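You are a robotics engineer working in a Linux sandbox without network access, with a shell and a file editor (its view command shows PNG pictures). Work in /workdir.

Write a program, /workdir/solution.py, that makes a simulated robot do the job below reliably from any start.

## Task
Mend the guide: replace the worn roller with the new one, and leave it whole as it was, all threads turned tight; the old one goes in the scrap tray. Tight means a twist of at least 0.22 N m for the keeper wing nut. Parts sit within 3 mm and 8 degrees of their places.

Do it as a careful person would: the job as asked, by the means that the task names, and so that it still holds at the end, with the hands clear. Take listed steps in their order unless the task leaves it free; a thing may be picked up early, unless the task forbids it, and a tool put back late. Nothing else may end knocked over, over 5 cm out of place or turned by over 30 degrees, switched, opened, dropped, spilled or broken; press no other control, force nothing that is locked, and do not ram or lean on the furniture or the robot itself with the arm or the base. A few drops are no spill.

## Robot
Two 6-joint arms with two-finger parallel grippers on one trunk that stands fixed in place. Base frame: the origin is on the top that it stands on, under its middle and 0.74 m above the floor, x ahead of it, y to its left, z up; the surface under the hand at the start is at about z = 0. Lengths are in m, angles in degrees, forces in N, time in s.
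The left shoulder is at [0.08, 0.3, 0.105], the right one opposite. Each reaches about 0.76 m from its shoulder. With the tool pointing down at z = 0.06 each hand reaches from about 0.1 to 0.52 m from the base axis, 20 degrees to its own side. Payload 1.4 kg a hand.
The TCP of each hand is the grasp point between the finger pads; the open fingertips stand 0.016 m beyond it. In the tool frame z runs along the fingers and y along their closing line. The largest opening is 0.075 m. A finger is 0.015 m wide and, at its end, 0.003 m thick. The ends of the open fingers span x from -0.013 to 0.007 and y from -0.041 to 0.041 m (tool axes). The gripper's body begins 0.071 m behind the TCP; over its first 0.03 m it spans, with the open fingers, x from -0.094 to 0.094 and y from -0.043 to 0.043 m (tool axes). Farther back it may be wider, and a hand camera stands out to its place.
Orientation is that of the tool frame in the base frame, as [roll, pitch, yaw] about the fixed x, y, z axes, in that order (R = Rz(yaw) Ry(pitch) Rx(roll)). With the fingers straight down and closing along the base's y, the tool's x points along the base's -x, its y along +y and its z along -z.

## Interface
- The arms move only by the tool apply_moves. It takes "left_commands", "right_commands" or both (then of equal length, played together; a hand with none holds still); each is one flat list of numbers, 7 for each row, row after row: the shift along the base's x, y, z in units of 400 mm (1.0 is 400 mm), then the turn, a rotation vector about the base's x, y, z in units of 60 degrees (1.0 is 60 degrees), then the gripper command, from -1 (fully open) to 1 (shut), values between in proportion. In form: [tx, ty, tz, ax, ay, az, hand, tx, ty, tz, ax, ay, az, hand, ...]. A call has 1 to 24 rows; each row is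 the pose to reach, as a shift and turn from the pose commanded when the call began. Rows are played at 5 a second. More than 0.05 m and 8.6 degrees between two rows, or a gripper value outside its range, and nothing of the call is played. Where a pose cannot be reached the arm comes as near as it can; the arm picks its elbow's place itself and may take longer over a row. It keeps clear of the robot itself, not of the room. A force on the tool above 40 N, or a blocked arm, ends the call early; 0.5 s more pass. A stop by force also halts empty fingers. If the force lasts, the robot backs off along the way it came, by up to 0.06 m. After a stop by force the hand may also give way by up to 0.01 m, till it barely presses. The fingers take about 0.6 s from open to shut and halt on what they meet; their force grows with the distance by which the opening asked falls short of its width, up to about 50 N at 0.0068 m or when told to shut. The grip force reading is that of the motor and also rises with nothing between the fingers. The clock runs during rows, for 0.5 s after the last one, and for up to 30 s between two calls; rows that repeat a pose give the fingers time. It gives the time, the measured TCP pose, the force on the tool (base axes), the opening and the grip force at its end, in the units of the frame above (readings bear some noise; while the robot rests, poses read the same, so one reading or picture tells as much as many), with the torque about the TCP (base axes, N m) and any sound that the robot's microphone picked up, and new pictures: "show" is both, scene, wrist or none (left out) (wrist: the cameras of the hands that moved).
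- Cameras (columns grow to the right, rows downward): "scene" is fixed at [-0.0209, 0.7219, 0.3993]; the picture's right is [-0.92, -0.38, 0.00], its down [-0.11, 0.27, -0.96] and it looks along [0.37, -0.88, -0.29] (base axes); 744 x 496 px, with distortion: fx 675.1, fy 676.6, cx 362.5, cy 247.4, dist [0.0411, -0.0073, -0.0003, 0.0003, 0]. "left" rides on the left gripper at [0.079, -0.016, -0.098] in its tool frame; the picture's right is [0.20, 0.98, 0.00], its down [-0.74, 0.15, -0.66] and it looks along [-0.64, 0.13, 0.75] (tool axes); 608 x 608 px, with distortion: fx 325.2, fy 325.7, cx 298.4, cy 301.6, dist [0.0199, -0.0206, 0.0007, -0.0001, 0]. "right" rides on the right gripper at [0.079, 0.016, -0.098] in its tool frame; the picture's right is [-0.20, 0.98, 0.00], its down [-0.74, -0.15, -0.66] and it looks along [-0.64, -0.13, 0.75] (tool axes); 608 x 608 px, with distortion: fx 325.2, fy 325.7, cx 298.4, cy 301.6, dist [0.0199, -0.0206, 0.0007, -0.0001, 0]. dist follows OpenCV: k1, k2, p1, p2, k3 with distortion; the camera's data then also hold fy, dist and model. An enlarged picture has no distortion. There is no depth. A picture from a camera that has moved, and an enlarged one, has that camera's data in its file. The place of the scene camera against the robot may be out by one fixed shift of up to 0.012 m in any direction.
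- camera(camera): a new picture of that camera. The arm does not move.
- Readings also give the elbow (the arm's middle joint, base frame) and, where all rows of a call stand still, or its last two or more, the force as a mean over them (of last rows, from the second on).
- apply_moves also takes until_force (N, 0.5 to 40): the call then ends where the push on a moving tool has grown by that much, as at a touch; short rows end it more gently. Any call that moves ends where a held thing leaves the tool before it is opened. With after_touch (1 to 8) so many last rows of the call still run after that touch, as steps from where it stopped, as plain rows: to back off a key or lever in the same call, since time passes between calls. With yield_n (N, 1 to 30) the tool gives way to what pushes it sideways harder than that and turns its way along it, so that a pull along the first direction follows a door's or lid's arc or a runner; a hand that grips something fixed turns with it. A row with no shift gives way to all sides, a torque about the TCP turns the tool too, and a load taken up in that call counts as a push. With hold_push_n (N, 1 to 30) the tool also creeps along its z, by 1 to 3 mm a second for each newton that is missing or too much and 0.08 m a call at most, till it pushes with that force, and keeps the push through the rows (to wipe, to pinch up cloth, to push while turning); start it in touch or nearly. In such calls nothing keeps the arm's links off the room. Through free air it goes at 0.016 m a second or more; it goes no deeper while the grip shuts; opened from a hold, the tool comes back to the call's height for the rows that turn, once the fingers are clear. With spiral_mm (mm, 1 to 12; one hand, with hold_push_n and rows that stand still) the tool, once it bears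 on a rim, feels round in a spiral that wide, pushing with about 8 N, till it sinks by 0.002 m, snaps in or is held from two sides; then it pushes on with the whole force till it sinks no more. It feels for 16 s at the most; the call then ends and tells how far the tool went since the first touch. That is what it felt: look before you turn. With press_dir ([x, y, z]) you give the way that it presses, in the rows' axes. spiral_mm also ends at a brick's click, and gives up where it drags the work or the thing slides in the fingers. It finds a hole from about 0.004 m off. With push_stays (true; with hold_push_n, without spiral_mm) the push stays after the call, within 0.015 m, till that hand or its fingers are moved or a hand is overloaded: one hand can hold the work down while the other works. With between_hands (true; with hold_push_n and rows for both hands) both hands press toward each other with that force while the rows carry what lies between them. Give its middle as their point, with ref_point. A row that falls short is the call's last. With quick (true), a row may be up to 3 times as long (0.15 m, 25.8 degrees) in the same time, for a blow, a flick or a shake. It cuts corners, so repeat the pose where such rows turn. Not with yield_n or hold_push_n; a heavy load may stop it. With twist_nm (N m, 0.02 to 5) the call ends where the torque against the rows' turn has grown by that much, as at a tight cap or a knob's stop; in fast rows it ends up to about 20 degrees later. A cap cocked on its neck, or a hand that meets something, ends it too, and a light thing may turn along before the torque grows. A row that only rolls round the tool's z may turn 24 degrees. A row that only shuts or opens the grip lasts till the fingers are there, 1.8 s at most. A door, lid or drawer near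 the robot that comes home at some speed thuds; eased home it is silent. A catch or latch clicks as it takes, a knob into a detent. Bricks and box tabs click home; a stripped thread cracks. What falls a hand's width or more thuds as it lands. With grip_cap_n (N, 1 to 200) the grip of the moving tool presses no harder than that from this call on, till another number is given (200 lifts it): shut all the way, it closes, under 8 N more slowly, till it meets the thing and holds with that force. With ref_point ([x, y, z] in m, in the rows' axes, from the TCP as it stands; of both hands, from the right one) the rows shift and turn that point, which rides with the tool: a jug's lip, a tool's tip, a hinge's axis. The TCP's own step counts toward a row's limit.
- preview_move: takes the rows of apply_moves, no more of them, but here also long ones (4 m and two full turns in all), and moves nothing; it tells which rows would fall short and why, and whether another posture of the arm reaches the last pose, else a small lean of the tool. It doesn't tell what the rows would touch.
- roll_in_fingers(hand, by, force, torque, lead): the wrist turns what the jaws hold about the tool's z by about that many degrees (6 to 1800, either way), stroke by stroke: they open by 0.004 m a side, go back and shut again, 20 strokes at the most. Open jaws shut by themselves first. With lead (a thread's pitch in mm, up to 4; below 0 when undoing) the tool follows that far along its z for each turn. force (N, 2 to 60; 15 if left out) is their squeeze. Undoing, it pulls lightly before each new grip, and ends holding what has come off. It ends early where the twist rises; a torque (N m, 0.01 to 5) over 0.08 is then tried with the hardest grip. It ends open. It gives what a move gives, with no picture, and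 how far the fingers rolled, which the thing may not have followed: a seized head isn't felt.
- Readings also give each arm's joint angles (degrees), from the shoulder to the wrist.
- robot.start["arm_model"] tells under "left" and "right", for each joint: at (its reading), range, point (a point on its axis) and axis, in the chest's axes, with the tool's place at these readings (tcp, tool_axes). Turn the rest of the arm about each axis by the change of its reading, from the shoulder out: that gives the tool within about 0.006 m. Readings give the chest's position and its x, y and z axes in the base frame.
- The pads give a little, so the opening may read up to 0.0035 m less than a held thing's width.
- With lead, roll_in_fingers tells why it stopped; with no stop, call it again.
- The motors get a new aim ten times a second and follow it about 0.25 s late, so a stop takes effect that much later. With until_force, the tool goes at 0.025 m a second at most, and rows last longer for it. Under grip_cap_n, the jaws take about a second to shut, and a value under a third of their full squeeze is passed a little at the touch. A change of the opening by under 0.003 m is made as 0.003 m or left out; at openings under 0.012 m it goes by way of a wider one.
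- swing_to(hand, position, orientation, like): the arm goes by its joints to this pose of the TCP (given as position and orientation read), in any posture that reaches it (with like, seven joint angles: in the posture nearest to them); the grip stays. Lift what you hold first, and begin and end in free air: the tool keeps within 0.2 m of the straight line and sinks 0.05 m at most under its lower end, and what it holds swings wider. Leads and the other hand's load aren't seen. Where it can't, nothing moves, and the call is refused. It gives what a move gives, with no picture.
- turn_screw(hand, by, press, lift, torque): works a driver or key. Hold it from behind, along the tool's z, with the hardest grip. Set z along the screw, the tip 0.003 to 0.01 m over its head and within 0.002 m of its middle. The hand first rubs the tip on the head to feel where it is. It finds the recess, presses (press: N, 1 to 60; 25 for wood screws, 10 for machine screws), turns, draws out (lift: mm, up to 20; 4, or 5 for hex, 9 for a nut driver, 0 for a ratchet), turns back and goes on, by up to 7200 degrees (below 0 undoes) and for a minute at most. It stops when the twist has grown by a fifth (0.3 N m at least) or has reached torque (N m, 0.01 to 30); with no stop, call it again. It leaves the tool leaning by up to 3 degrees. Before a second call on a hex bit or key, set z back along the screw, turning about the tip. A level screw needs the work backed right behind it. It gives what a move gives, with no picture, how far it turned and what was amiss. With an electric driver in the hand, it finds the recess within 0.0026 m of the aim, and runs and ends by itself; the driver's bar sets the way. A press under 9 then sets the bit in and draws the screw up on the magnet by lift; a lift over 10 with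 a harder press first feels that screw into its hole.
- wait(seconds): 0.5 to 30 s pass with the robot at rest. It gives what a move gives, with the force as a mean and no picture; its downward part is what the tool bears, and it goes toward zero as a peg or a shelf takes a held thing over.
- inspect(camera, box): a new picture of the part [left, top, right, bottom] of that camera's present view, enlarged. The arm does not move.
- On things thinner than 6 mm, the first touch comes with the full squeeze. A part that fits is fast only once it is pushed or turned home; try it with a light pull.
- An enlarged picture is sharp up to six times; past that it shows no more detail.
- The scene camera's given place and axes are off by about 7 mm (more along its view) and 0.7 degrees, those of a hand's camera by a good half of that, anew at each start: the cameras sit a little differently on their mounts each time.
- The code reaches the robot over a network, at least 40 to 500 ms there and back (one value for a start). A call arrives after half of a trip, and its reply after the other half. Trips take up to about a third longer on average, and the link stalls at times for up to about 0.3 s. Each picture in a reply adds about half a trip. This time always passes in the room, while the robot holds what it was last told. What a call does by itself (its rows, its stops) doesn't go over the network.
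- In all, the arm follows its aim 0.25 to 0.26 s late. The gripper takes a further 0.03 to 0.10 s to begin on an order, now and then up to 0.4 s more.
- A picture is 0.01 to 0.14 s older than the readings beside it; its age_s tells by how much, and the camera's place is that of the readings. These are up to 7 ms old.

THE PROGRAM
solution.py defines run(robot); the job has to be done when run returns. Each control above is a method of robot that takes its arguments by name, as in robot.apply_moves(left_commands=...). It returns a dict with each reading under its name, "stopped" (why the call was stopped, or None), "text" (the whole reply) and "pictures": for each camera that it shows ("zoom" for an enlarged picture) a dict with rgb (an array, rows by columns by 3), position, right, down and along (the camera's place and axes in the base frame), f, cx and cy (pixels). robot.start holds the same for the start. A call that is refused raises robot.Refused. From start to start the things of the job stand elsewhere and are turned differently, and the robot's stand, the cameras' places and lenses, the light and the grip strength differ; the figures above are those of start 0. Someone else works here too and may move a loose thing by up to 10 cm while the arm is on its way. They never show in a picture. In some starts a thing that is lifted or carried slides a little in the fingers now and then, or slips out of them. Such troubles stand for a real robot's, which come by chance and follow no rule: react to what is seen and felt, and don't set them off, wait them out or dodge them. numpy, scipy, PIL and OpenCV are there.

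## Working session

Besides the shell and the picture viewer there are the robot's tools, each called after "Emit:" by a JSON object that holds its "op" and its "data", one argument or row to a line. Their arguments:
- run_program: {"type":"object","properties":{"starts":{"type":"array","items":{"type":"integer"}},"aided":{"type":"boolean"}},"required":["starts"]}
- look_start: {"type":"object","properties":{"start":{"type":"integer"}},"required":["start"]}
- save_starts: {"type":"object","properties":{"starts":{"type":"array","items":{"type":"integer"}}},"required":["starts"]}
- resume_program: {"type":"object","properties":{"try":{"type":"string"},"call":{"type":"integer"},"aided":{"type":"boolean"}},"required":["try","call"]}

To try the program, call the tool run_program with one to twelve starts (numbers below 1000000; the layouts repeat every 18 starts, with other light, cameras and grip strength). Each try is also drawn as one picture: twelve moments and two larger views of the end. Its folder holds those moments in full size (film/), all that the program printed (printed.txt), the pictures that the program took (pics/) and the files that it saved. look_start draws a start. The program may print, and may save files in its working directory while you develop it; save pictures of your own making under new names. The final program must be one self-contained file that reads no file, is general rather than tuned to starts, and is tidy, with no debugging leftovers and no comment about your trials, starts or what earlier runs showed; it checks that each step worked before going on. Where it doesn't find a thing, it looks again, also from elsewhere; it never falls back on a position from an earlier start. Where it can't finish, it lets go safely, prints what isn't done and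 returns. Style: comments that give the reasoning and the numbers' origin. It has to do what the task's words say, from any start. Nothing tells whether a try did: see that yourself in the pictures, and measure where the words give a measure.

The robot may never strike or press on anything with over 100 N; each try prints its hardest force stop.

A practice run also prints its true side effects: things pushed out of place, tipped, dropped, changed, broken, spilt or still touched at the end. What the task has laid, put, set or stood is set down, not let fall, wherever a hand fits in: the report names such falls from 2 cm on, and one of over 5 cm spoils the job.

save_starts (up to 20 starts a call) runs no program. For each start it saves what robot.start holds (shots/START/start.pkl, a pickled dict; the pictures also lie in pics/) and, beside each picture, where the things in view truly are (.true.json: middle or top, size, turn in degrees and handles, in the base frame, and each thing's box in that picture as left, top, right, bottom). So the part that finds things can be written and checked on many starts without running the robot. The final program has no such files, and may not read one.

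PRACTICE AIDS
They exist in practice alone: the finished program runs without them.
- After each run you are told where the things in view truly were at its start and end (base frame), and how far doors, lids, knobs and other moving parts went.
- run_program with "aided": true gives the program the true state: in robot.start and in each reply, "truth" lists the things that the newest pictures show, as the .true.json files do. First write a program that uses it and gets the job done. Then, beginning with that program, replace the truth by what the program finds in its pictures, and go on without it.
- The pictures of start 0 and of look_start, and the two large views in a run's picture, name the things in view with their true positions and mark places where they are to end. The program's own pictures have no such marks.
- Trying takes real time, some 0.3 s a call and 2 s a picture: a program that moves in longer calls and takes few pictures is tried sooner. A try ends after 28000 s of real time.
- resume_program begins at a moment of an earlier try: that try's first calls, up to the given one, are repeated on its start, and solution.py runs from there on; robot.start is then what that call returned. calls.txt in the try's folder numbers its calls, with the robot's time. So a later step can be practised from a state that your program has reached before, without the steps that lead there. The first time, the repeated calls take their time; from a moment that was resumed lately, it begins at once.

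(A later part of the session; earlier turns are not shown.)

```bash
cd /workdir && cat src/30_vision.py
```

```text
# ------------------------------------------------------------------ vision
# Things are found by laying the edges of their known shapes on the edges of a picture.

BINS = 12
RANDOM = np.random.default_rng(0)


class View:
    """A picture without distortion. Points are in the camera's frame."""

    def __init__(self, picture):
        self.rgb = picture["rgb"]
        self.size = np.array(self.rgb.shape[1::-1])
        self.focal = np.array([picture["f"], picture.get("fy", picture["f"])])
        self.centre = np.array([picture["cx"], picture["cy"]])
        if "dist" in picture:
            K = np.r_[np.c_[np.diag(self.focal), self.centre], [UP]]
            maps = cv2.initUndistortRectifyMap(K, np.array(picture["dist"], float), None, K,
                                               self.rgb.shape[1::-1], cv2.CV_32FC1)
            self.rgb = cv2.remap(self.rgb, *maps, cv2.INTER_CUBIC, borderMode=cv2.BORDER_REPLICATE)
        # On a log scale an edge is as strong in the shade as in the light.
        self.log = np.log(cv2.GaussianBlur(self.rgb.astype(np.float32), (0, 0), 0.7) + 20)
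        self.distances = None

    def pixels(self, points):
        return points[..., :2] / np.maximum(points[..., 2:], 0.005) * self.focal + self.centre

    def rays(self, pixels):
        flat = (np.atleast_2d(pixels) - self.centre) / self.focal
        return np.c_[flat, np.ones(len(flat))]

    def inside(self, points):
        pixels = self.pixels(points)
        return (points[..., 2] > 0.02) & ((pixels > 4) & (pixels < self.size - 5)).all(-1)

    def sample(self, image, pixels):
        x, y = np.moveaxis(pixels.astype(np.float32), -1, 0)
        return cv2.remap(image, x, y, cv2.INTER_LINEAR, borderMode=cv2.BORDER_REPLICATE)

    def edge_distances(self):
        """For each of BINS directions, every pixel's distance from an edge that runs that way."""
        if self.distances is None:
            image = cv2.GaussianBlur(self.log, (0, 0), 0.8)
            gx, gy = (cv2.Sobel(image, cv2.CV_32F, *order) / 8 for order in ((1, 0), (0, 1)))
            xx, yy, xy = (gx * gx).sum(2), (gy * gy).sum(2), (gx * gy).sum(2)
            angle = np.arctan2(2 * xy, xx - yy) / 2
            strength = 4000 * np.sqrt((xx + yy) / 2 + np.hypot((xx - yy) / 2, xy))
            edges = cv2.Canny((strength * np.cos(angle)).astype(np.int16),
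                              (strength * np.sin(angle)).astype(np.int16), 80, 160, L2gradient=True)
            self.distances = np.stack([
                cv2.distanceTransform(
                    ((edges == 0) | (abs(wrap(angle - k * np.pi / BINS, np.pi)) > 17 * DEG))
                    .astype(np.uint8), cv2.DIST_L2, 3) for k in range(BINS)]).clip(0, 1000)
        return self.distances

    def agreement(self, points, tangents, motions, blur):
        """How well the edge samples lie on like edges after each of many motions, 0 to 1."""
        turns = motions[:, :3, :3].transpose(0, 2, 1).astype(np.float32)
        points = points.astype(np.float32) @ turns + motions[:, None, :3, 3].astype(np.float32)
        tangents = tangents.astype(np.float32) @ turns
        run = tangents[..., :2] * points[..., 2:] - points[..., :2] * tangents[..., 2:]
        way = np.rint(np.arctan2(run[..., 0], -run[..., 1]) * BINS / np.pi).astype(int) % BINS
        pixels = np.rint(self.pixels(points)).astype(int)
        inside = ((pixels >= 0) & (pixels < self.size)).all(-1)
        distance = self.edge_distances()[way, pixels[..., 1] * inside, pixels[..., 0] * inside]
        return np.where(inside, 1 / (1 + (distance / blur) ** 2), 0.25).mean(1)

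    def match(self, points, tangents, blur):
        """For each edge sample its normal, the way along it to the nearest edge, and a weight."""
        pixels = self.pixels(points)
        along = unit(self.pixels(points + 1e-4 * tangents) - pixels)
        normal = np.c_[along[:, 1], -along[:, 0]]
        reach = np.ceil(2.5 * blur) + 1
        steps = np.arange(-reach, reach + 0.1, 0.5)
        lines = pixels[:, None] + steps[:, None] * normal[:, None]
        profile = sum(self.sample(self.log, lines + s * along[:, None]) for s in (-1.5, 0, 1.5)) / 3
        slope = np.linalg.norm(profile[:, 2:] - profile[:, :-2], axis=2)
        before, here, after, steps = slope[:, :-2], slope[:, 1:-1], slope[:, 2:], steps[2:-2]
        weight = ((here >= before) & (here > after)) * here ** 2 / (here ** 2 + 0.04 ** 2) \
            * np.exp(-0.5 * (steps / blur) ** 2)
        best = np.arange(len(points)), weight.argmax(1)
        bend = np.minimum(before[best] - 2 * here[best] + after[best], -1e-9)
        offset = steps[best[1]] + np.clip(0.25 * (before[best] - after[best]) / bend, -0.5, 0.5)
        return normal, offset, weight[best]


def unhidden(points, others, margin):
    seen = np.ones(len(points), bool)
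    for solid, place in others:
        back = inverse(place)
        seen &= ~solid.hides(carry(back, points), back[:3, 3], margin)
    return seen


def visible_edges(body, others):
    """Edge samples of a body that the camera sees past its own pieces and the others."""
    points, tangents, owner = [], [], []
    for i, (solid, place) in enumerate(body):
        p, t = solid.outline(inverse(place)[:3, 3])
        points.append(carry(place, p))
        tangents.append(t @ place[:3, :3].T)
        owner.append(np.full(len(p), i))
    points, tangents, owner = map(np.concatenate, (points, tangents, owner))
    seen = unhidden(points, others, -0.2 * MM)
    for i, piece in enumerate(body):
        seen &= unhidden(points, [piece], -0.2 * MM) | (owner == i)
    return points[seen], tangents[seen]


class Fit:
    """The pose of a body in the camera's frame, from one or more views taken at one place.

    guess is what is believed beforehand, and doubt its standard deviation as a twist along
    and about the axes of the pose pivot. seen is the share of the body's edges that nothing
    else hides in the last view, and score the share of those that the view confirms.
    """

    def __init__(self, views, body, guess, pivot, doubt, others=(), seek=1000):
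        self.body, self.guess, self.pivot, self.others = body, guess, pivot, others
        self.doubt = np.asarray(doubt, float)
        self.state = np.zeros(6)
        self.score, self.count, self.information = 0.0, 0, np.zeros((6, 6))
        if seek:
            self.seek(views[0], seek)
        for used in range(1, len(views) + 1):
            for blur in (3, 2, 1.4, 1):
                self.refine(views[:used], blur)
        self.pose = self.motions(self.state[None])[0] @ guess
        self.seen = self.count / max(1, len(visible_edges(placed(self.pose, body), ())[0]))

    def motions(self, states):
        steps = states * self.doubt
        local = np.tile(np.eye(4), (len(steps), 1, 1))
        local[:, :3, :3], local[:, :3, 3] = rot(steps[:, 3:]), steps[:, :3]
        return self.pivot @ local @ inverse(self.pivot)

    def edges(self):
        """The motion from the guess so far, and the edge samples that are visible after it."""
        motion = self.motions(self.state[None])[0]
        return motion, *visible_edges(placed(motion @ self.guess, self.body), self.others)

    def seek(self, view, count):
        """Narrow a cloud of random poses down to the best few, as the edges get sharper."""
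        states = RANDOM.normal(size=(3 * count, 6))
        for turn in range(9):
            if turn % 3 == 0:
                motion, points, tangents = self.edges()
                some = RANDOM.permutation(np.flatnonzero(view.inside(points)))[:200]
                if len(some) < 10:
                    return
                back = inverse(motion)
                points, tangents = carry(back, points[some]), tangents[some] @ back[:3, :3].T
            scale = 0.72 ** turn
            merit = view.agreement(points, tangents, self.motions(states), max(1.5, 7 * scale))
            best = states[np.argsort(0.002 * (states ** 2).sum(1) - merit)[:40]]
            states = np.r_[best, RANDOM.choice(best, count) + RANDOM.normal(size=(count, 6)) * 0.45 * scale]
            self.state = best[0]

    def refine(self, views, blur):
        """Gauss-Newton steps on the distances to the nearest edges."""
        first, all_points, all_tangents = self.edges()
        axes = self.pivot[:3, :3]
        for _ in range(3):
            motion = self.motions(self.state[None])[0]
            since = motion @ inverse(first)
            centre = carry(motion, self.pivot[:3, 3])
            information, pull = np.zeros((6, 6)), np.zeros(6)
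            for view in views:
                inside = view.inside(carry(since, all_points))
                self.score, self.count = 0.0, inside.sum()
                if self.count < 10:
                    continue
                points = carry(since, all_points[inside])
                normal, offset, weight = view.match(points, all_tangents[inside] @ since[:3, :3].T, blur)
                across = normal * view.focal
                rate = np.c_[across, -(across * points[:, :2]).sum(1) / points[:, 2]] / points[:, 2:]
                J = np.c_[rate @ axes, np.cross(points - centre, rate) @ axes]
                # Neighbouring samples err alike, so each counts as uncertain by twice the blur.
                information += J.T @ (J * weight[:, None]) / (2 * blur) ** 2
                pull += J.T @ (weight * offset) / (2 * blur) ** 2
                self.score = weight.mean()
            self.information = information
            self.state = self.state + np.linalg.solve(
                information * np.outer(self.doubt, self.doubt) + np.eye(6), pull * self.doubt - self.state)


def scan(view, camera, body, places, count):
    """Of many places in the world, the count best for a body that lie apart from each other.

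    Places that stand alike and near each other show the same edges, so these are worked
    out once for each group.
    """
    places = inverse(camera) @ np.array(places)
    places = places[view.inside(places[:, :3, 3])]
    eyes = unit(np.einsum("nji,nj->ni", places[:, :3, :3], -places[:, :3, 3]))
    groups = np.unique(np.rint(eyes * 4), axis=0, return_inverse=True)[1].ravel()
    merit = np.zeros(len(places))
    for group in set(groups):
        members = np.flatnonzero(groups == group)
        middle = places[members[len(members) // 2]]
        points, tangents = visible_edges(placed(middle, body), ())
        some = RANDOM.permutation(len(points))[:120]
        points, tangents = carry(inverse(middle), points[some]), tangents[some] @ middle[:3, :3]
        merit[members] = view.agreement(points, tangents, places[members], 3)
    best = []
    while len(best) < count and merit.any():
        best.append(camera @ places[merit.argmax()])
        merit[np.linalg.norm(places[:, :3, 3] - places[merit.argmax(), :3, 3], axis=1) < 15 * MM] = 0
    return best
```

```bash
cd /workdir && cat src/40_arm.py src/50_hand.py
```

```text
# -------------------------------------------------------------------- arms

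class Arm:
    """The arm's kinematics in the base frame, as its motors read them; angles in radians."""

    JOINTS = [0, 1, 3, 4, 5, 6]  # The readings list seven joints, of which the third is fixed.

    def __init__(self, start, name):
        model = {key: np.array(value) for key, value in start["arm_model"][name].items()}
        chest = pose(start["chest position"], np.array(start["chest axes"]).T)
        self.zero = model["at"][self.JOINTS] * DEG
        self.low, self.high = model["range"][self.JOINTS].T * DEG
        self.points = carry(chest, model["point"][self.JOINTS])
        self.axes = unit(model["axis"][self.JOINTS]) @ chest[:3, :3].T
        self.home = chest @ pose(model["tcp"], rot(rotvec(model["tool_axes"].T)))

    def forward(self, q):
        """The tool's pose, and its twist for a turn of each joint."""
        T, axes, points = np.eye(4), [], []
        for R, axis, point in zip(rot(self.axes * (q - self.zero)[:, None]), self.axes, self.points):
            axes.append(T[:3, :3] @ axis)
            points.append(carry(T, point))
            T = T @ pose(point - R @ point, R)
        T = T @ self.home
        return T, np.c_[np.cross(axes, T[:3, 3] - points), axes].T

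    def solve(self, T, q, low=-np.inf, high=np.inf):
        """Joint angles near q for a pose. At a joint's limit the position comes first."""
        weight = np.array([1, 1, 1, 0.02, 0.02, 0.02])
        q = np.clip(q, low, high)
        for _ in range(40):
            here, J = self.forward(q)
            miss, J = weight * twist(here, T), weight[:, None] * J
            step = np.linalg.solve(J.T @ J + 1e-6 * np.eye(6), J.T @ miss)
            J = J * ~(((q <= low) & (step < 0)) | ((q >= high) & (step > 0)))
            step = np.linalg.solve(J.T @ J + 1e-6 * np.eye(6), J.T @ miss)
            q = np.clip(q + step / max(1, abs(step).max() / 0.25), low, high)
            if abs(step).max() < 2e-4:
                break
        return q


def lever(arm):
    """Maps a body's twist about one point to its twist about a point that lies arm farther on."""
    M = np.eye(6)
    M[:3, 3:] = np.cross(np.eye(3), arm).T
    return M


def spin(T):
    """Maps a twist in the axes of a pose to one in the world's axes."""
    return np.kron(np.eye(2), T[:3, :3])


class Calibration:
    """Where the hand camera truly is in the world, for given readings of the joints.

    A Kalman filter learns, from each sight of a known thing, the place of the robot's base,
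    the camera's mount, a fixed offset for each joint, and the joints' play, which is
    forgotten as the arm moves on.
    """

    PLAY = 0.15 * DEG

    def __init__(self, arm, mount):
        self.arm, self.base, self.mount = arm, np.eye(4), mount
        self.offsets, self.play, self.seen_at = np.zeros(6), np.zeros(6), arm.zero
        self.covariance = np.diag(np.r_[12 * MM, 12 * MM, 2 * MM, 0.25 * DEG, 0.25 * DEG, 2 * DEG,
                                        [1.5 * MM] * 3, [0.6 * DEG] * 3, [1.5 * DEG] * 6, [self.PLAY] * 6] ** 2)

    def camera(self, q):
        return self.base @ self.arm.forward(q + self.offsets + self.play)[0] @ self.mount

    def joints(self, camera, q, margin):
        """The readings at which the camera has this pose, or comes nearest to it."""
        shift = self.offsets + self.play
        return self.arm.solve(inverse(self.base) @ camera @ inverse(self.mount), q + shift,
                              self.arm.low + shift + margin, self.arm.high + shift - margin) - shift

    def move_to(self, q):
        """Forget the play of each joint as far as it has turned since the last sight."""
        kept = np.exp(-abs(q - self.seen_at).max() / (6 * DEG))
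        fade = np.r_[np.ones(18), np.full(6, kept)]
        self.covariance = self.covariance * np.outer(fade, fade) + np.diag((1 - fade ** 2) * self.PLAY ** 2)
        self.play, self.seen_at = self.play * kept, q
        # The guide, which carries the world frame, can shift a little in its corner blocks.
        self.covariance[[0, 1], [0, 1]] += (0.15 * MM) ** 2

    def rates(self, q, point):
        """The camera's twist about a point of the world, for each of the unknowns."""
        tool, J = self.arm.forward(q + self.offsets + self.play)
        tool = self.base @ tool
        about_tool = lever(point - tool[:3, 3])
        joints = about_tool @ spin(self.base) @ J
        return np.c_[lever(point - self.base[:3, 3]), about_tool @ spin(tool), joints, joints]

    def learn(self, q, point, correction, information):
        """Take in that the camera lies off its believed pose by a twist about a point."""
        H = self.rates(q, point)
        floor = np.diag(np.r_[[0.15 * MM] * 3, [0.1 * DEG] * 3] ** 2)
        gain = self.covariance @ H.T @ np.linalg.solve(
            np.eye(6) + information @ (H @ self.covariance @ H.T + floor), information)
        step = gain @ correction
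        self.covariance = self.covariance - gain @ H @ self.covariance
        self.base = twisted(self.base, step[:6])
        self.mount = twisted(np.eye(4), step[6:12]) @ self.mount
        self.offsets, self.play = self.offsets + step[12:18], self.play + step[18:]


# ------------------------------------------------------------------- hands

OPEN = 75 * MM
TIP = np.array([1.7, 0, 15.75]) * MM  # The middle between the fingers' ends, in the tool's axes.
STIFFNESS = np.array([80, 80, 80, 10, 10, 10])  # N m a radian, as usual for motors of this size.
ROOM = 4.5 * DEG  # Kept free at the joints' limits, for shaking.


class Trouble(Exception):
    """Something that keeps a step from being done."""


def camera_pose(picture):
    axes = np.c_[picture["right"], picture["down"], picture["along"]]
    return pose(picture["position"], rot(rotvec(axes)))


def pointing(tip, yaw, lean):
    """The tool with its fingers' ends at tip, leaning toward yaw, and its pads upright."""
    return pose(tip, yawed(yaw) @ rot([0, np.pi - lean, 0])) @ pose(-TIP)


def facing(tool, near):
    """The yaw of a tool's pose, as pointing takes it, within half a turn of near."""
    return near + wrap(np.arctan2(-tool[0, 1], tool[1, 1]) - near)


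def line(start, end, step=25 * MM, turn=7 * DEG):
    way = twist(start, end)
    count = 1 + int(max(np.linalg.norm(way[:3]) / step, np.linalg.norm(way[3:]) / turn))
    return [twisted(start, way * (k + 1) / count) for k in range(count)]


def twists(poses):
    """From the first pose to each later one; a turn goes on past half a turn as it began."""
    ways = [np.zeros(6)]
    for T in poses[1:]:
        way = twist(poses[0], T)
        if np.linalg.norm(way[3:] - ways[-1][3:]) > np.pi:
            way[3:] -= 2 * np.pi * unit(way[3:])
        ways.append(way)
    return ways[1:]


def friction(q):
    """How far each joint trails its aim; the shoulder's grows with the load as the arm stretches.

    The signs are such that the joints' swings nearly cancel at the tool.
    """
    return np.array([0.38, 0.9 + 1.1 * q[1], -1.0, 0.95, 0.72, 0.68]) * DEG


class Hand:
    """One arm with its gripper and camera. Poses are true ones, in the world frame."""

    def __init__(self, robot, name):
        self.robot, self.name = robot, name
        self.arm = Arm(robot.start, name)
        self.grip, self.sag = -1.0, np.zeros(6)
        self.load, self.awake = None, False
        self.read(robot.start)
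        self.resume()
        self.mount = inverse(self.aim) @ camera_pose(robot.start["pictures"][name])
        self.lens = View(robot.start["pictures"][name])
        self.in_camera = inverse(self.mount)
        self.calibration = Calibration(self.arm, self.mount)

    def read(self, reply):
        """The tool's pose is read more finely than the joints, so they are worked out from it."""
        position, angles, joints, self.gap = (reply[f"{self.name}_{key}"] for key in (
            "position", "orientation", "joint angles", "finger_gap"))
        reading = pose(position, Rotation.from_euler("xyz", angles, degrees=True).as_matrix())
        self.q = self.arm.solve(reading, np.array(joints)[Arm.JOINTS] * DEG)

    def resume(self):
        """Count further rows from where the arm stands, as the robot does after a stop."""
        self.goal, self.aim = self.q, self.arm.forward(self.q)[0]

    # ---- where it is and where it gets to

    def camera(self):
        return self.calibration.camera(self.q)

    def tool(self, q=None):
        return self.calibration.camera(self.q if q is None else q) @ self.in_camera

    def miss(self, T):
        """How far the fingers' ends are from where they would be at this pose of the tool."""
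        return carry(self.tool(), TIP) - carry(T, TIP)

    def foot(self):
        """The arm's own base, about which it swivels."""
        return carry(self.calibration.base, self.arm.points[0])[:2]

    def bearing(self, point):
        way = point[:2] - self.foot()
        return np.arctan2(way[1], way[0])

    def distance(self, point):
        return np.linalg.norm(point[:2] - self.foot())

    def rest(self):
        """A pose straight ahead of the shoulder, above everything and out of the other hand's way."""
        return self.calibration.base @ pointing(self.arm.points[0] * [1, 1, 0] + [0.28, 0, 0.165], 0, 20 * DEG)

    def joints(self, poses, start=None):
        """Joint angles along a path."""
        path = [self.goal if start is None else start]
        for T in poses:
            path.append(self.calibration.joints(T @ inverse(self.in_camera), path[-1], ROOM))
        return path[1:]

    def reaches(self, T):
        """Whether the arm gets to a pose with its elbow still well bent, and with the gripper
        8 cm from the axes of its own foot and of the trunk, and 9 cm from the other arm at rest."""
        points, foot = carry(inverse(self.calibration.base) @ T, hull(OPEN))[:, :2], self.arm.points[0][:2]
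        if min(np.hypot(*points.T).min(), np.hypot(*(points - foot).T).min()) < 0.08 \
                or ((points[:, 1] + foot[1]) * np.sign(foot[1])).min() < 0.09:
            return False
        q = self.joints([T], self.arm.zero)[0]
        return abs(twist(self.tool(q), T)).max() < 0.002 and q[2] > 35 * DEG

    def follow(self):
        """The load goes where the tool goes."""
        if self.load:
            self.load.pose = self.tool() @ self.load.in_hand

    def extent(self):
        """Points all over the gripper and its load, in the tool's axes."""
        return np.r_[hull(self.gap), carry(self.load.in_hand, self.load.points)] if self.load else hull(self.gap)

    # ---- moving

    def pushing(self, q, force):
        """How far beyond q the soft joints have to aim to push upward with this force."""
        return self.arm.forward(q)[1][2] * force / STIFFNESS

    def play(self, path=(), gap=None, **options):
        """Send joint angles as rows, the fingers going to gap first; tells whether all were played."""
        rows = [self.aim]
        if gap is not None:
            self.grip = 1 - 2 * min(gap / OPEN, 1)
            rows.append(self.aim)
        weight = self.load.weight if self.load else 0
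        for q in path:
            rows += line(rows[-1], self.arm.forward(q + self.sag + self.pushing(q, weight))[0], 0.14, 25 * DEG)
            self.goal = q
        for first in range(0, len(rows) - 1, 24):
            part = rows[first:first + 25]
            quick = {"quick": True} if any(len(line(a, b, 49 * MM, 8.5 * DEG)) > 1 for a, b in zip(part, part[1:])) else {}
            numbers = [[*way / np.repeat([0.4, 60 * DEG], 3), self.grip] for way in twists(part)]
            reply = self.robot.apply_moves(**{f"{self.name}_commands": np.ravel(numbers).tolist()}, **quick, **options)
            self.read(reply)
            self.aim = part[-1]
            stopped = reply["stopped"] or "out of reach" in reply["text"]
            if stopped:
                self.resume()
            if self.load and (self.gap < self.load.spanned - 5 * MM or "left the tool" in str(stopped)):
                part, self.load = self.load, None
                part.lost = True
                raise Trouble(f"the {part.name} slipped out of the fingers")
            if stopped:
                return False
        return True

    def shake(self, poses, first=2.0, last=2.0, force=0.0, before=(), gap=None):
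        """Follow poses while each joint swings about its aim, so that friction cannot hold it off.

        The swing goes from first to last times the friction; force is a push upward.
        """
        path = self.joints([*before, *poses])
        sizes = np.linspace(first, last, len(poses)) * (-1) ** np.arange(len(poses), 0, -1)
        sizes = np.r_[np.zeros(len(before)), sizes, 0]
        return self.play([q + self.pushing(q, force) + size * friction(q)
                          for q, size in zip(path + path[-1:], sizes)], gap)

    def slide(self, T, step=4 * MM, force=0.0, gap=None):
        """Go straight to a pose near by, gently enough to be in touch with things."""
        way = line(self.tool(self.goal), T, step)
        self.shake(way + [T] * 4, 2.3, 1.5, force, gap=gap)

    def settle(self, T, within=2.5 * MM, before=(), gap=None):
        """Come to a pose in free air, by a swing that dies away. A small miss is mostly chance,
        so only a fifth of it is put down to sag; of a large one, most is."""
        for _ in range(4):
            if not self.shake([T] * 12, 3.3, 1, before=before, gap=gap):
                raise Trouble("the arm met something on its way")
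            before, gap = (), None
            miss = np.linalg.norm(self.miss(self.tool(self.goal)))
            self.sag = np.clip(self.sag + (self.goal - self.q) * (0.2 if miss < 6 * MM else 0.6), -2 * DEG, 2 * DEG)
            if miss < within:
                return

    # ---- seeing

    def shape(self):
        """The gripper, as a body in the camera's frame."""
        return placed(self.in_camera, fingers(self.gap) + [(PALM, np.eye(4))])

    def view(self, points=None):
        """A new picture, enlarged to a square round these points of the world if given."""
        if points is None:
            picture = self.robot.camera(camera=self.name)["pictures"][self.name]
        else:
            pixels = self.lens.pixels(carry(inverse(self.camera()), points))
            size = np.clip(np.ptp(pixels, axis=0).max(), 100, self.lens.size.min())
            corner = np.clip((pixels.min(0) + pixels.max(0) - size) / 2, 0, self.lens.size - size)
            box = np.r_[corner, corner + size].astype(int).tolist()
            picture = self.robot.inspect(camera=self.name, box=box)["pictures"]["zoom"]
        self.q = self.arm.solve(camera_pose(picture) @ inverse(self.mount), self.q)
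        self.calibration.move_to(self.q)
        self.follow()
        return View(picture)

    def fit(self, views, body, place, doubt, others=(), pivot=None):
        """Fit a body near a place in the world; doubt is a twist in the world's axes."""
        back = inverse(self.camera())
        if pivot is None:
            pivot = carry(place, np.mean([carry(T, solid.corners.mean(0)) for solid, T in body], 0))
        fit = Fit(views, body, back @ place, back @ pose(pivot), doubt, self.shape() + placed(back, others))
        fit.place = self.camera() @ fit.pose
        return fit

    def find_fingers(self, view):
        """The camera sits up to a centimetre off its given place; the open fingers show by how much."""
        guess = inverse(self.mount)
        fit = Fit([view], fingers(self.gap), guess, guess, [4 * MM] * 3 + [0.5 * DEG] * 3)
        if fit.score > 0.7:
            self.in_camera, self.calibration.mount = fit.pose, inverse(fit.pose)
        return fit.score > 0.7

    def locate(self, views, guide, others=()):
        """Correct the camera's pose by the sight of the guide."""
        pivot = at(z=90)
        H = self.calibration.rates(self.q, pivot[:3, 3])
        doubt = np.sqrt(np.diag(H @ self.calibration.covariance @ H.T)) + np.repeat([1.2 * MM, 0.4 * DEG], 3)
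        fit = self.fit(views, guide, np.eye(4), doubt, others, pivot[:3, 3])
        if fit.score > 0.5:
            self.calibration.learn(self.q, pivot[:3, 3], twist(pivot, inverse(fit.place) @ pivot), fit.information)
        return fit.score > 0.5
```

```bash
cd /workdir && sed -n 1,360p src/60_job.py
```

```text
# --------------------------------------------------------------------- job

LEAN = 22 * DEG  # Leaning outward, the hand reaches over the guide wherever it stands.
PITCH = 1.25 * MM  # The studs are M8.
SHOULDER = 84 * MM  # Below it a post is thicker than its stud.
SEAT = 100 * MM  # A tight nut's underside.
THREAD_TOP = 107.7 * MM  # Above it a nut is free, and only slides on the stud's plain end.
TIGHT = 0.45  # N m; twice what is asked for, since the reading is only good to about 0.1 N m.
STROKE = 92 * DEG  # To either side; the wings look the same after half a turn.
ASKEW = 16 * DEG  # So far the wings may stand askew between the pads without touching them.


class Part:
    """width is what the fingers span, and hold the height of their ends over its underside.

    The hand leans along the part's x axis. A part that is not round looks the same after half
    a turn, and all but the nuts are the same upside down.
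    """

    def __init__(self, name, body, width=0, hold=0, weight=0, home=None):
        self.name, self.body, self.weight, self.home = name, body, weight, home
        self.width, self.hold = width * MM, hold * MM
        self.points = np.concatenate([carry(T, solid.edges[::5, 0]) for solid, T in body])
        self.height, self.radius = self.points[:, 2].max(), np.hypot(*self.points[:, :2].T).max()
        self.is_round = any(body is other for other in (ROLLER, WASHER, COLLAR))
        self.pose, self.mounted, self.lost = home, home is not None, home is None
        self.in_hand, self.spanned, self.missed_at = None, 0, []

    @property
    def position(self):
        return self.pose[:3, 3]

    def middle(self):
        return carry(self.pose, UP * self.height / 2)

    def heights(self, place=None):
        return carry(self.pose if place is None else place, self.points)[:, 2]

    def shape(self):
        return placed(self.pose, self.body)

    def surroundings(self, margin):
        points = carry(self.pose, self.points)
        return np.concatenate([points + way * margin for way in np.r_[np.eye(3), -np.eye(3)]])

    def face(self, way):
        """Of the poses that look alike, take the one whose x axis is nearest to way."""
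        x, y, _ = way @ self.pose[:3, :3]
        self.pose = self.pose @ at(yaw=np.arctan2(y, x) if self.is_round else np.pi * (x < 0))

    def flip(self, way):
        """Of the poses that look alike, take one whose z axis is nearest to way."""
        if self.body is not NUT and way @ self.pose[:3, 2] < 0:
            self.pose = self.pose @ pose(UP * self.height, rot([np.pi, 0, 0]))

    def rests(self, step):
        """The ways in which it may stand or lie on a point, with its rim step apart between them."""
        places = []
        for down in [-UP] + (NUT_SIDES if self.body is NUT else [(0, 1, 0)] * self.is_round):
            T = pose(rotation=Rotation.align_vectors([-UP], [down])[0].as_matrix())
            T = shifted(T, -np.r_[carry(T, UP * self.height / 2)[:2], self.heights(T).min()])
            if self.is_round and not tilt(T):
                places.append(T)
            else:
                whole = 2 * np.pi if self.body is NUT and tilt(T) else np.pi
                places += [at(yaw=yaw) @ T for yaw in spread(0, whole, 2 * step / self.radius)]
        return places


def clearances(points, obstacles):
    return np.min([solid.clearance(carry(inverse(T), points)) for solid, T in obstacles], 0)


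def room(points, obstacles, floor=-np.inf):
    """How far points stay from the obstacles and above the floor."""
    return min(points[:, 2].min() - floor, clearances(points, obstacles).min())


def surfaces(plan, solids):
    """The points on the solids' free tops that lie over points of the plan."""
    found = []
    for solid, T in solids:
        points = np.c_[plan, np.full(len(plan), carry(T, solid.corners)[:, 2].max())]
        found.append(points[clearances(points - MM * UP, [(solid, T)]) < 0])
    found = np.concatenate(found)
    return found[clearances(found + 3 * MM * UP, solids) > 0]


class Job:
    def __init__(self, robot):
        self.left, self.right = Hand(robot, "left"), Hand(robot, "right")
        self.active = self.left
        sides = (44, -44)
        across = -np.pi / 2
        self.nuts = [Part("wing nut", NUT, 18, 4.5, 0.2, at(0, y, 100, across)) for y in sides]
        self.collars = [Part("collar", COLLAR, 22, 3, 0.1, at(0, y, 92)) for y in sides]
        self.plate = Part("keeper plate", PLATE, 28, 3, 0.5, at(0, 0, 84, across))
        self.washers = [Part("washer", WASHER, 28, 3, 0.2, at(0, y, z)) for z in (74, 22) for y in sides]
        self.rollers = [Part("roller", ROLLER, 46, 25, 0.5, at(0, y, 30)) for y in sides]
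        self.new = Part("new roller", ROLLER, 46, 25, 0.5)
        self.tray = Part("scrap tray", TRAY)
        self.worn, self.washer, self.grey = self.rollers[0], self.washers[0], None
        self.parts = [*self.nuts, *self.collars, self.plate, *self.washers, *self.rollers, self.new, self.tray]

    def steps(self):
        above = [*self.collars, self.plate, self.washer]
        return [("find the guide", self.survey),
                *[("unscrew a wing nut", partial(self.unscrew, nut)) for nut in self.nuts],
                *[(f"take off the {part.name}", partial(self.lay_aside, part)) for part in above],
                ("put the worn roller in the scrap tray", self.scrap),
                *[(f"put on the {part.name}", partial(self.put_on, part)) for part in [self.new, *above[::-1]]],
                *[("screw on and tighten a wing nut", partial(self.fasten, nut)) for nut in self.nuts[::-1]],
                ("draw the hands back", self.withdraw)]

    # ---- what stands where

    def guide(self, *without):
        return BRACKET + [piece for part in self.parts if part.mounted and part not in without
                          for piece in part.shape()]

    def obstacles(self, *without):
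        return BRACKET + [piece for part in self.parts if not part.lost and part not in without
                          for piece in part.shape()]

    def lookout(self, hand, target, gap=None):
        """Go to where the camera has a wide view of the bench round target."""
        yaw, distance = hand.bearing(target), hand.distance(target)
        tip = hand.foot() + np.clip(distance - 0.1, 0.22, 0.38) * np.array([np.cos(yaw), np.sin(yaw)])
        self.travel(hand, pointing(np.r_[tip, 0.165], yaw, np.interp(distance, [0.2, 0.36], [0, 20 * DEG])), 6 * MM, gap)

    def wake(self, hand):
        """Raise a hand from its start. Shaken free of friction it stands at its aim, which is then known."""
        hand.shake([hand.rest()] * 16, 4.5, 1, before=line(hand.tool(), hand.rest()))
        hand.resume()
        for turn in (0, 0.5, -0.5):
            if turn:
                hand.settle(hand.rest(), before=line(hand.tool(), turned(hand.rest(), UP * turn, hand.rest()[:3, 3])))
            if hand.find_fingers(hand.view()):
                hand.awake = True
                return
        raise Trouble("the camera does not show the fingers")

    def use(self, hand):
        """Only one hand is over the work at a time."""
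        if hand is not self.active:
            self.withdraw()
            self.active = hand
        if not hand.awake:
            self.wake(hand)
            if hand is self.right:
                for y in (-0.04, 0.04):
                    self.lookout(hand, np.array([-0.05, y]))
                    hand.locate([hand.view()], self.guide())
        return hand

    def survey(self):
        hand = self.use(self.left)
        guide = self.guide()
        places = [at(x, y, 0, yaw * DEG) for x in range(240, 500, 10) for y in range(-150, 400, 10)
                  for yaw in range(0, 180, 10)]
        for target in ([0.37, 0.1], [0.37, 0.3], [0.35, -0.1]):
            self.lookout(hand, carry(hand.calibration.base, [*target, 0]))
            view = hand.view()
            found = scan(view, hand.camera(), guide, hand.calibration.base @ places, 3)
            fits = [hand.fit([view], guide, T @ at(yaw=yaw), [8 * MM] * 3 + [0.04, 0.04, 0.08])
                    for T in found for yaw in (0, np.pi)]
            best = max(fits, key=lambda fit: fit.score)
            if best.score > 0.55:
                break
        else:
            raise Trouble("the guide is not to be seen")
        base = inverse(pose([*best.place[:2, 3], 0], yawed(heading(best.place)))) @ hand.calibration.base
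        self.left.calibration.base, self.right.calibration.base = base, base
        hand.locate([view], guide)

        # The worn roller is the stained, darker one.
        shades = []
        for turn in (-0.5, 0.6, 0):
            self.travel(hand, pointing(np.array([-0.03, 0.02, 0.15]), hand.bearing(np.zeros(2)) + turn, LEAN))
            view = hand.view()
            if hand.locate([view], guide):
                shades.append([self.shade(hand, view, roller) for roller in self.rollers])
        if not shades:
            raise Trouble("the guide is not where it was seen")
        if np.argmin(np.sum(shades, 0)) == 1:
            for part in self.rollers + self.washers:
                part.pose = part.home = at(yaw=np.pi) @ part.home
        self.worn.name, self.new.home = "worn roller", self.worn.home
        self.grey = np.sqrt(np.mean(shades, 0).prod())  # Between the two.

    def shade(self, hand, view, roller):
        """The brightness of a roller's wall where it faces the camera."""
        x, y, _ = carry(inverse(roller.pose), hand.camera()[:3, 3])
        points = [[0.9 * roller.radius * np.cos(a), 0.9 * roller.radius * np.sin(a), z]
                  for a in np.arctan2(y, x) + np.linspace(-0.7, 0.7, 7) for z in spread(0, roller.height, 6 * MM)]
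        pixels = view.pixels(carry(inverse(hand.camera()) @ roller.pose, points))
        return np.median(view.sample(view.rgb, pixels[None]).min(-1))

    def measure(self, hand, part, view, doubt, least=0.5):
        """Fit a part near where it is believed to be; doubt is in millimetres and degrees."""
        fit = hand.fit([view], part.body, part.pose, np.array(doubt) * np.repeat([MM, DEG], 3), self.obstacles(part))
        if fit.score > least:
            part.pose = fit.place
        return fit.score > least

    def check(self, hand, part, least=0.5):
        """Look closely at a part, and at the guide too when the part is on it."""
        view = hand.view(part.surroundings(12 * MM))
        if part.mounted:
            hand.locate([hand.view(), view], self.guide(part), part.shape())
            return self.measure(hand, part, view, [1.5, 1.5, 2, 2, 2, 3], least)
        slope = 3 if tilt(part.pose) < 5 * DEG else 10
        return self.measure(hand, part, view, [4, 4, 3, slope, slope, 8], least)

    def over_post(self, part):
        return part.home is not None and np.linalg.norm(part.position[:2] - part.home[:2, 3]) < 8 * MM

    def sits(self, part):
        """Whether a part is in its place, to within what the camera can tell."""
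        top = THREAD_TOP if part.body is NUT else part.home[2, 3]
        return self.over_post(part) and part.position[2] < top + 2 * MM and tilt(part.pose) < 5 * DEG

    def search(self, part):
        """Look over the bench for a part, from near where it last was outward."""
        self.empty_hand()
        part.lost, part.mounted = True, False
        last = np.array([-0.03, -0.2]) if part.pose is None else part.position[:2]
        targets = sorted((np.array([x, y]) for x in (-0.2, 0.03) for y in np.arange(-0.45, 0.46, 0.18)),
                         key=lambda target: np.linalg.norm(target - last))
        for target in [last, *targets]:
            hand = self.use(min((self.left, self.right), key=lambda hand: hand.distance(target)
                                - 0.1 * (hand is self.active)))
            self.lookout(hand, target, OPEN)
            if self.spot(hand, part, target):
                part.lost, part.mounted = False, part is not self.tray and self.sits(part)
                return
        part.pose = pose([*last, BOARD])
        raise Trouble(f"the {part.name} is nowhere to be seen")

    def spot(self, hand, part, target):
        """Look for a part in the whole picture, then closely at the likeliest places."""
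        view, obstacles = hand.view(), self.obstacles(part)
        hand.locate([view], self.guide())
        step = max(part.radius / 5, 4 * MM)
        steps = np.arange(-0.24, 0.24, step)
        points = surfaces(target + list(itertools.product(steps, steps)), GROUND + obstacles)
        back = inverse(hand.camera())
        points = points[unhidden(carry(back, points + UP * part.height / 2), hand.shape() + placed(back, obstacles), 0)]
        places = np.array([pose(point) for point in points]).reshape(-1, 1, 4, 4) @ np.array(part.rests(step))
        found = scan(view, hand.camera(), part.body, places.reshape(-1, 4, 4), 8)
        if part.home is not None:
            on_post = [raised(part.home, z - part.home[2, 3]) @ T for T in part.rests(step) if tilt(T) < DEG
                       for z in np.arange(part.home[2, 3], STUD_TOP + MM, 2 * MM)]
            found += scan(view, hand.camera(), part.body, on_post, 1)
        doubt = [1.5 * step, 1.5 * step, 4 * MM] + [(2 if part is self.tray else 12) * DEG] * 2 + [12 * DEG]
        fits = [hand.fit([view], part.body, T, doubt, obstacles) for T in found]

        def merit(fit):
            """A few visible edges fit by chance; and what a closer look has belied counts less."""
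            belied = sum(np.linalg.norm(fit.place[:3, 3] - point) < 15 * MM for point in part.missed_at)
            return fit.score * min(1, fit.seen / 0.7) - 0.06 * belied

        for fit in sorted(fits, key=merit)[:-5:-1]:
            part.pose = fit.place
            part.flip(UP)
            if merit(fit) > 0.55 and room(carry(part.pose, part.points), obstacles) > -4 * MM \
                    and (part.body is not ROLLER or (self.shade(hand, view, part) < self.grey) == (part is self.worn)) \
                    and self.check(hand, part, 0.58):
                return True
        return False

    # ---- moving about

    def travel(self, hand, T, within=2.5 * MM, gap=None):
        """To a pose, over whatever lies between; friction may let the tool sink by a centimetre."""
        start, obstacles, points = hand.tool(hand.goal), self.obstacles(hand.load), hand.extent()
        for height in np.arange(0, 0.2, 0.015):
            ends = [raised(P, max(0, height - P[2, 3])) for P in (start, T)]
            if all(room(carry(P, points), obstacles, BOARD) > 14 * MM for P in [ends[0], *line(*ends, 15 * MM)]):
                break
        way = [P for a, b in zip([start, *ends], [*ends, T]) if abs(twist(a, b)).max() > 0.001 for P in line(a, b)]
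        hand.settle(T, within, before=way, gap=gap)

    def withdraw(self):
        self.travel(self.active, self.active.rest(), 10 * MM)

    # ---- picking up

    def grips(self, hand, part):
        """Poses of the tool round a part with the width they span, the best first."""
        ahead = hand.bearing(part.position)
        if tilt(part.pose) < 40 * DEG:
            if part.mounted and part.body is COLLAR:
                ahead += wrap(-ahead, np.pi)  # Closing along the plate, the fingers cannot sink beside it.
            part.face(yawed(ahead)[:, 0])
            turns = [0, 15, -15, 30, -30, 50, -50, 70, -70, 90, -90] if part.is_round else [0, 180]
            for lean, turn in itertools.product((LEAN, 12 * DEG, 30 * DEG, 0, -12 * DEG), turns):
                yield part.pose @ pointing(UP * part.hold, turn * DEG, lean), part.width
        elif part is not self.plate:
            # What lies on its side is taken leaning as far as may be from its top toward its foot.
            foot = np.arctan2(-part.pose[1, 2], -part.pose[0, 2])
            for lean, way, end in itertools.product(np.arange(42, 5, -6) * DEG, (1, -1), (0, np.pi)):
                yaw = foot + end + np.pi * (way < 0)
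                if abs(wrap(yaw - ahead)) < 100 * DEG and not (end and part.body is NUT):
                    yield pointing(part.middle() - 5 * MM * UP, yaw, way * lean), 2 * part.radius

    def grip_for(self, hand, part):
        """The first grip in reach with which the gripper touches nothing else, and its opening."""
        obstacles, floor = self.obstacles(part), part.heights().min() - 2 * MM
        rise = max(part.height, (STUD_TOP - floor) * self.over_post(part)) + 15 * MM
        for spare in (22 * MM, 10 * MM) if part.body is ROLLER else (14 * MM, 8 * MM):
            for T, width in self.grips(hand, part):
                if room(carry(raised(T, 2.5 * MM), hull(width + spare)), obstacles, floor) > 2 * MM \
                        and hand.reaches(T) and hand.reaches(raised(T, rise)):
                    return T, width, width + spare
        return None

    def take(self, hand, part):
        """Get a part into a hand, upright, wherever it is and however it lies."""
        other = self.left if hand is self.right else self.right
        for _ in range(10):
            holder = self.active
            if holder.load is not part:
                self.empty_hand()
                if part.lost:
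                    self.search(part)
                self.pick(hand if self.grip_for(hand, part) else other, part)
            elif part.in_hand[2, 2] > -np.cos(40 * DEG):
                self.turn_up(holder)
            elif holder is not hand:
                self.set_down(holder, self.free_spot(part, [holder, hand], (hand.foot() + other.foot()) / 2 + [0.2, 0]))
            else:
                return
        raise Trouble(f"the {part.name} cannot be got hold of")

    def pick(self, hand, part):
        """Look at a part from just above it, and pick it up if it is still there."""
        grip = self.grip_for(self.use(hand), part)
        if not grip:
            part.lost = True
            raise Trouble(f"there is no way to take hold of the {part.name}")
        top = max(part.heights().max(), STUD_TOP * self.over_post(part))
        self.travel(hand, raised(grip[0], top + 12 * MM - carry(grip[0], TIP)[2]), gap=grip[2])
        if not self.check(hand, part):
            part.lost = True
            part.missed_at.append(part.position)
            return
        again = self.grip_for(hand, part)
        if not again or abs(twist(grip[0], again[0]) / np.repeat([8 * MM, 20 * DEG], 3)).max() > 1:
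            return
        T, width, gap = again
        hand.slide(T, 6 * MM, gap=gap if abs(gap - hand.gap) > 3 * MM else None)
        for _ in range(2):
            if np.linalg.norm(hand.miss(T) * [0.7, 0.7, 1]) > 1.5 * MM:
                hand.shake([T] * 12, 3.3, 1)
        hand.play(gap=0)
        if not width - 4.5 * MM < hand.gap < width + 2.5 * MM:
            raise Trouble(f"the fingers missed the {part.name}")
```

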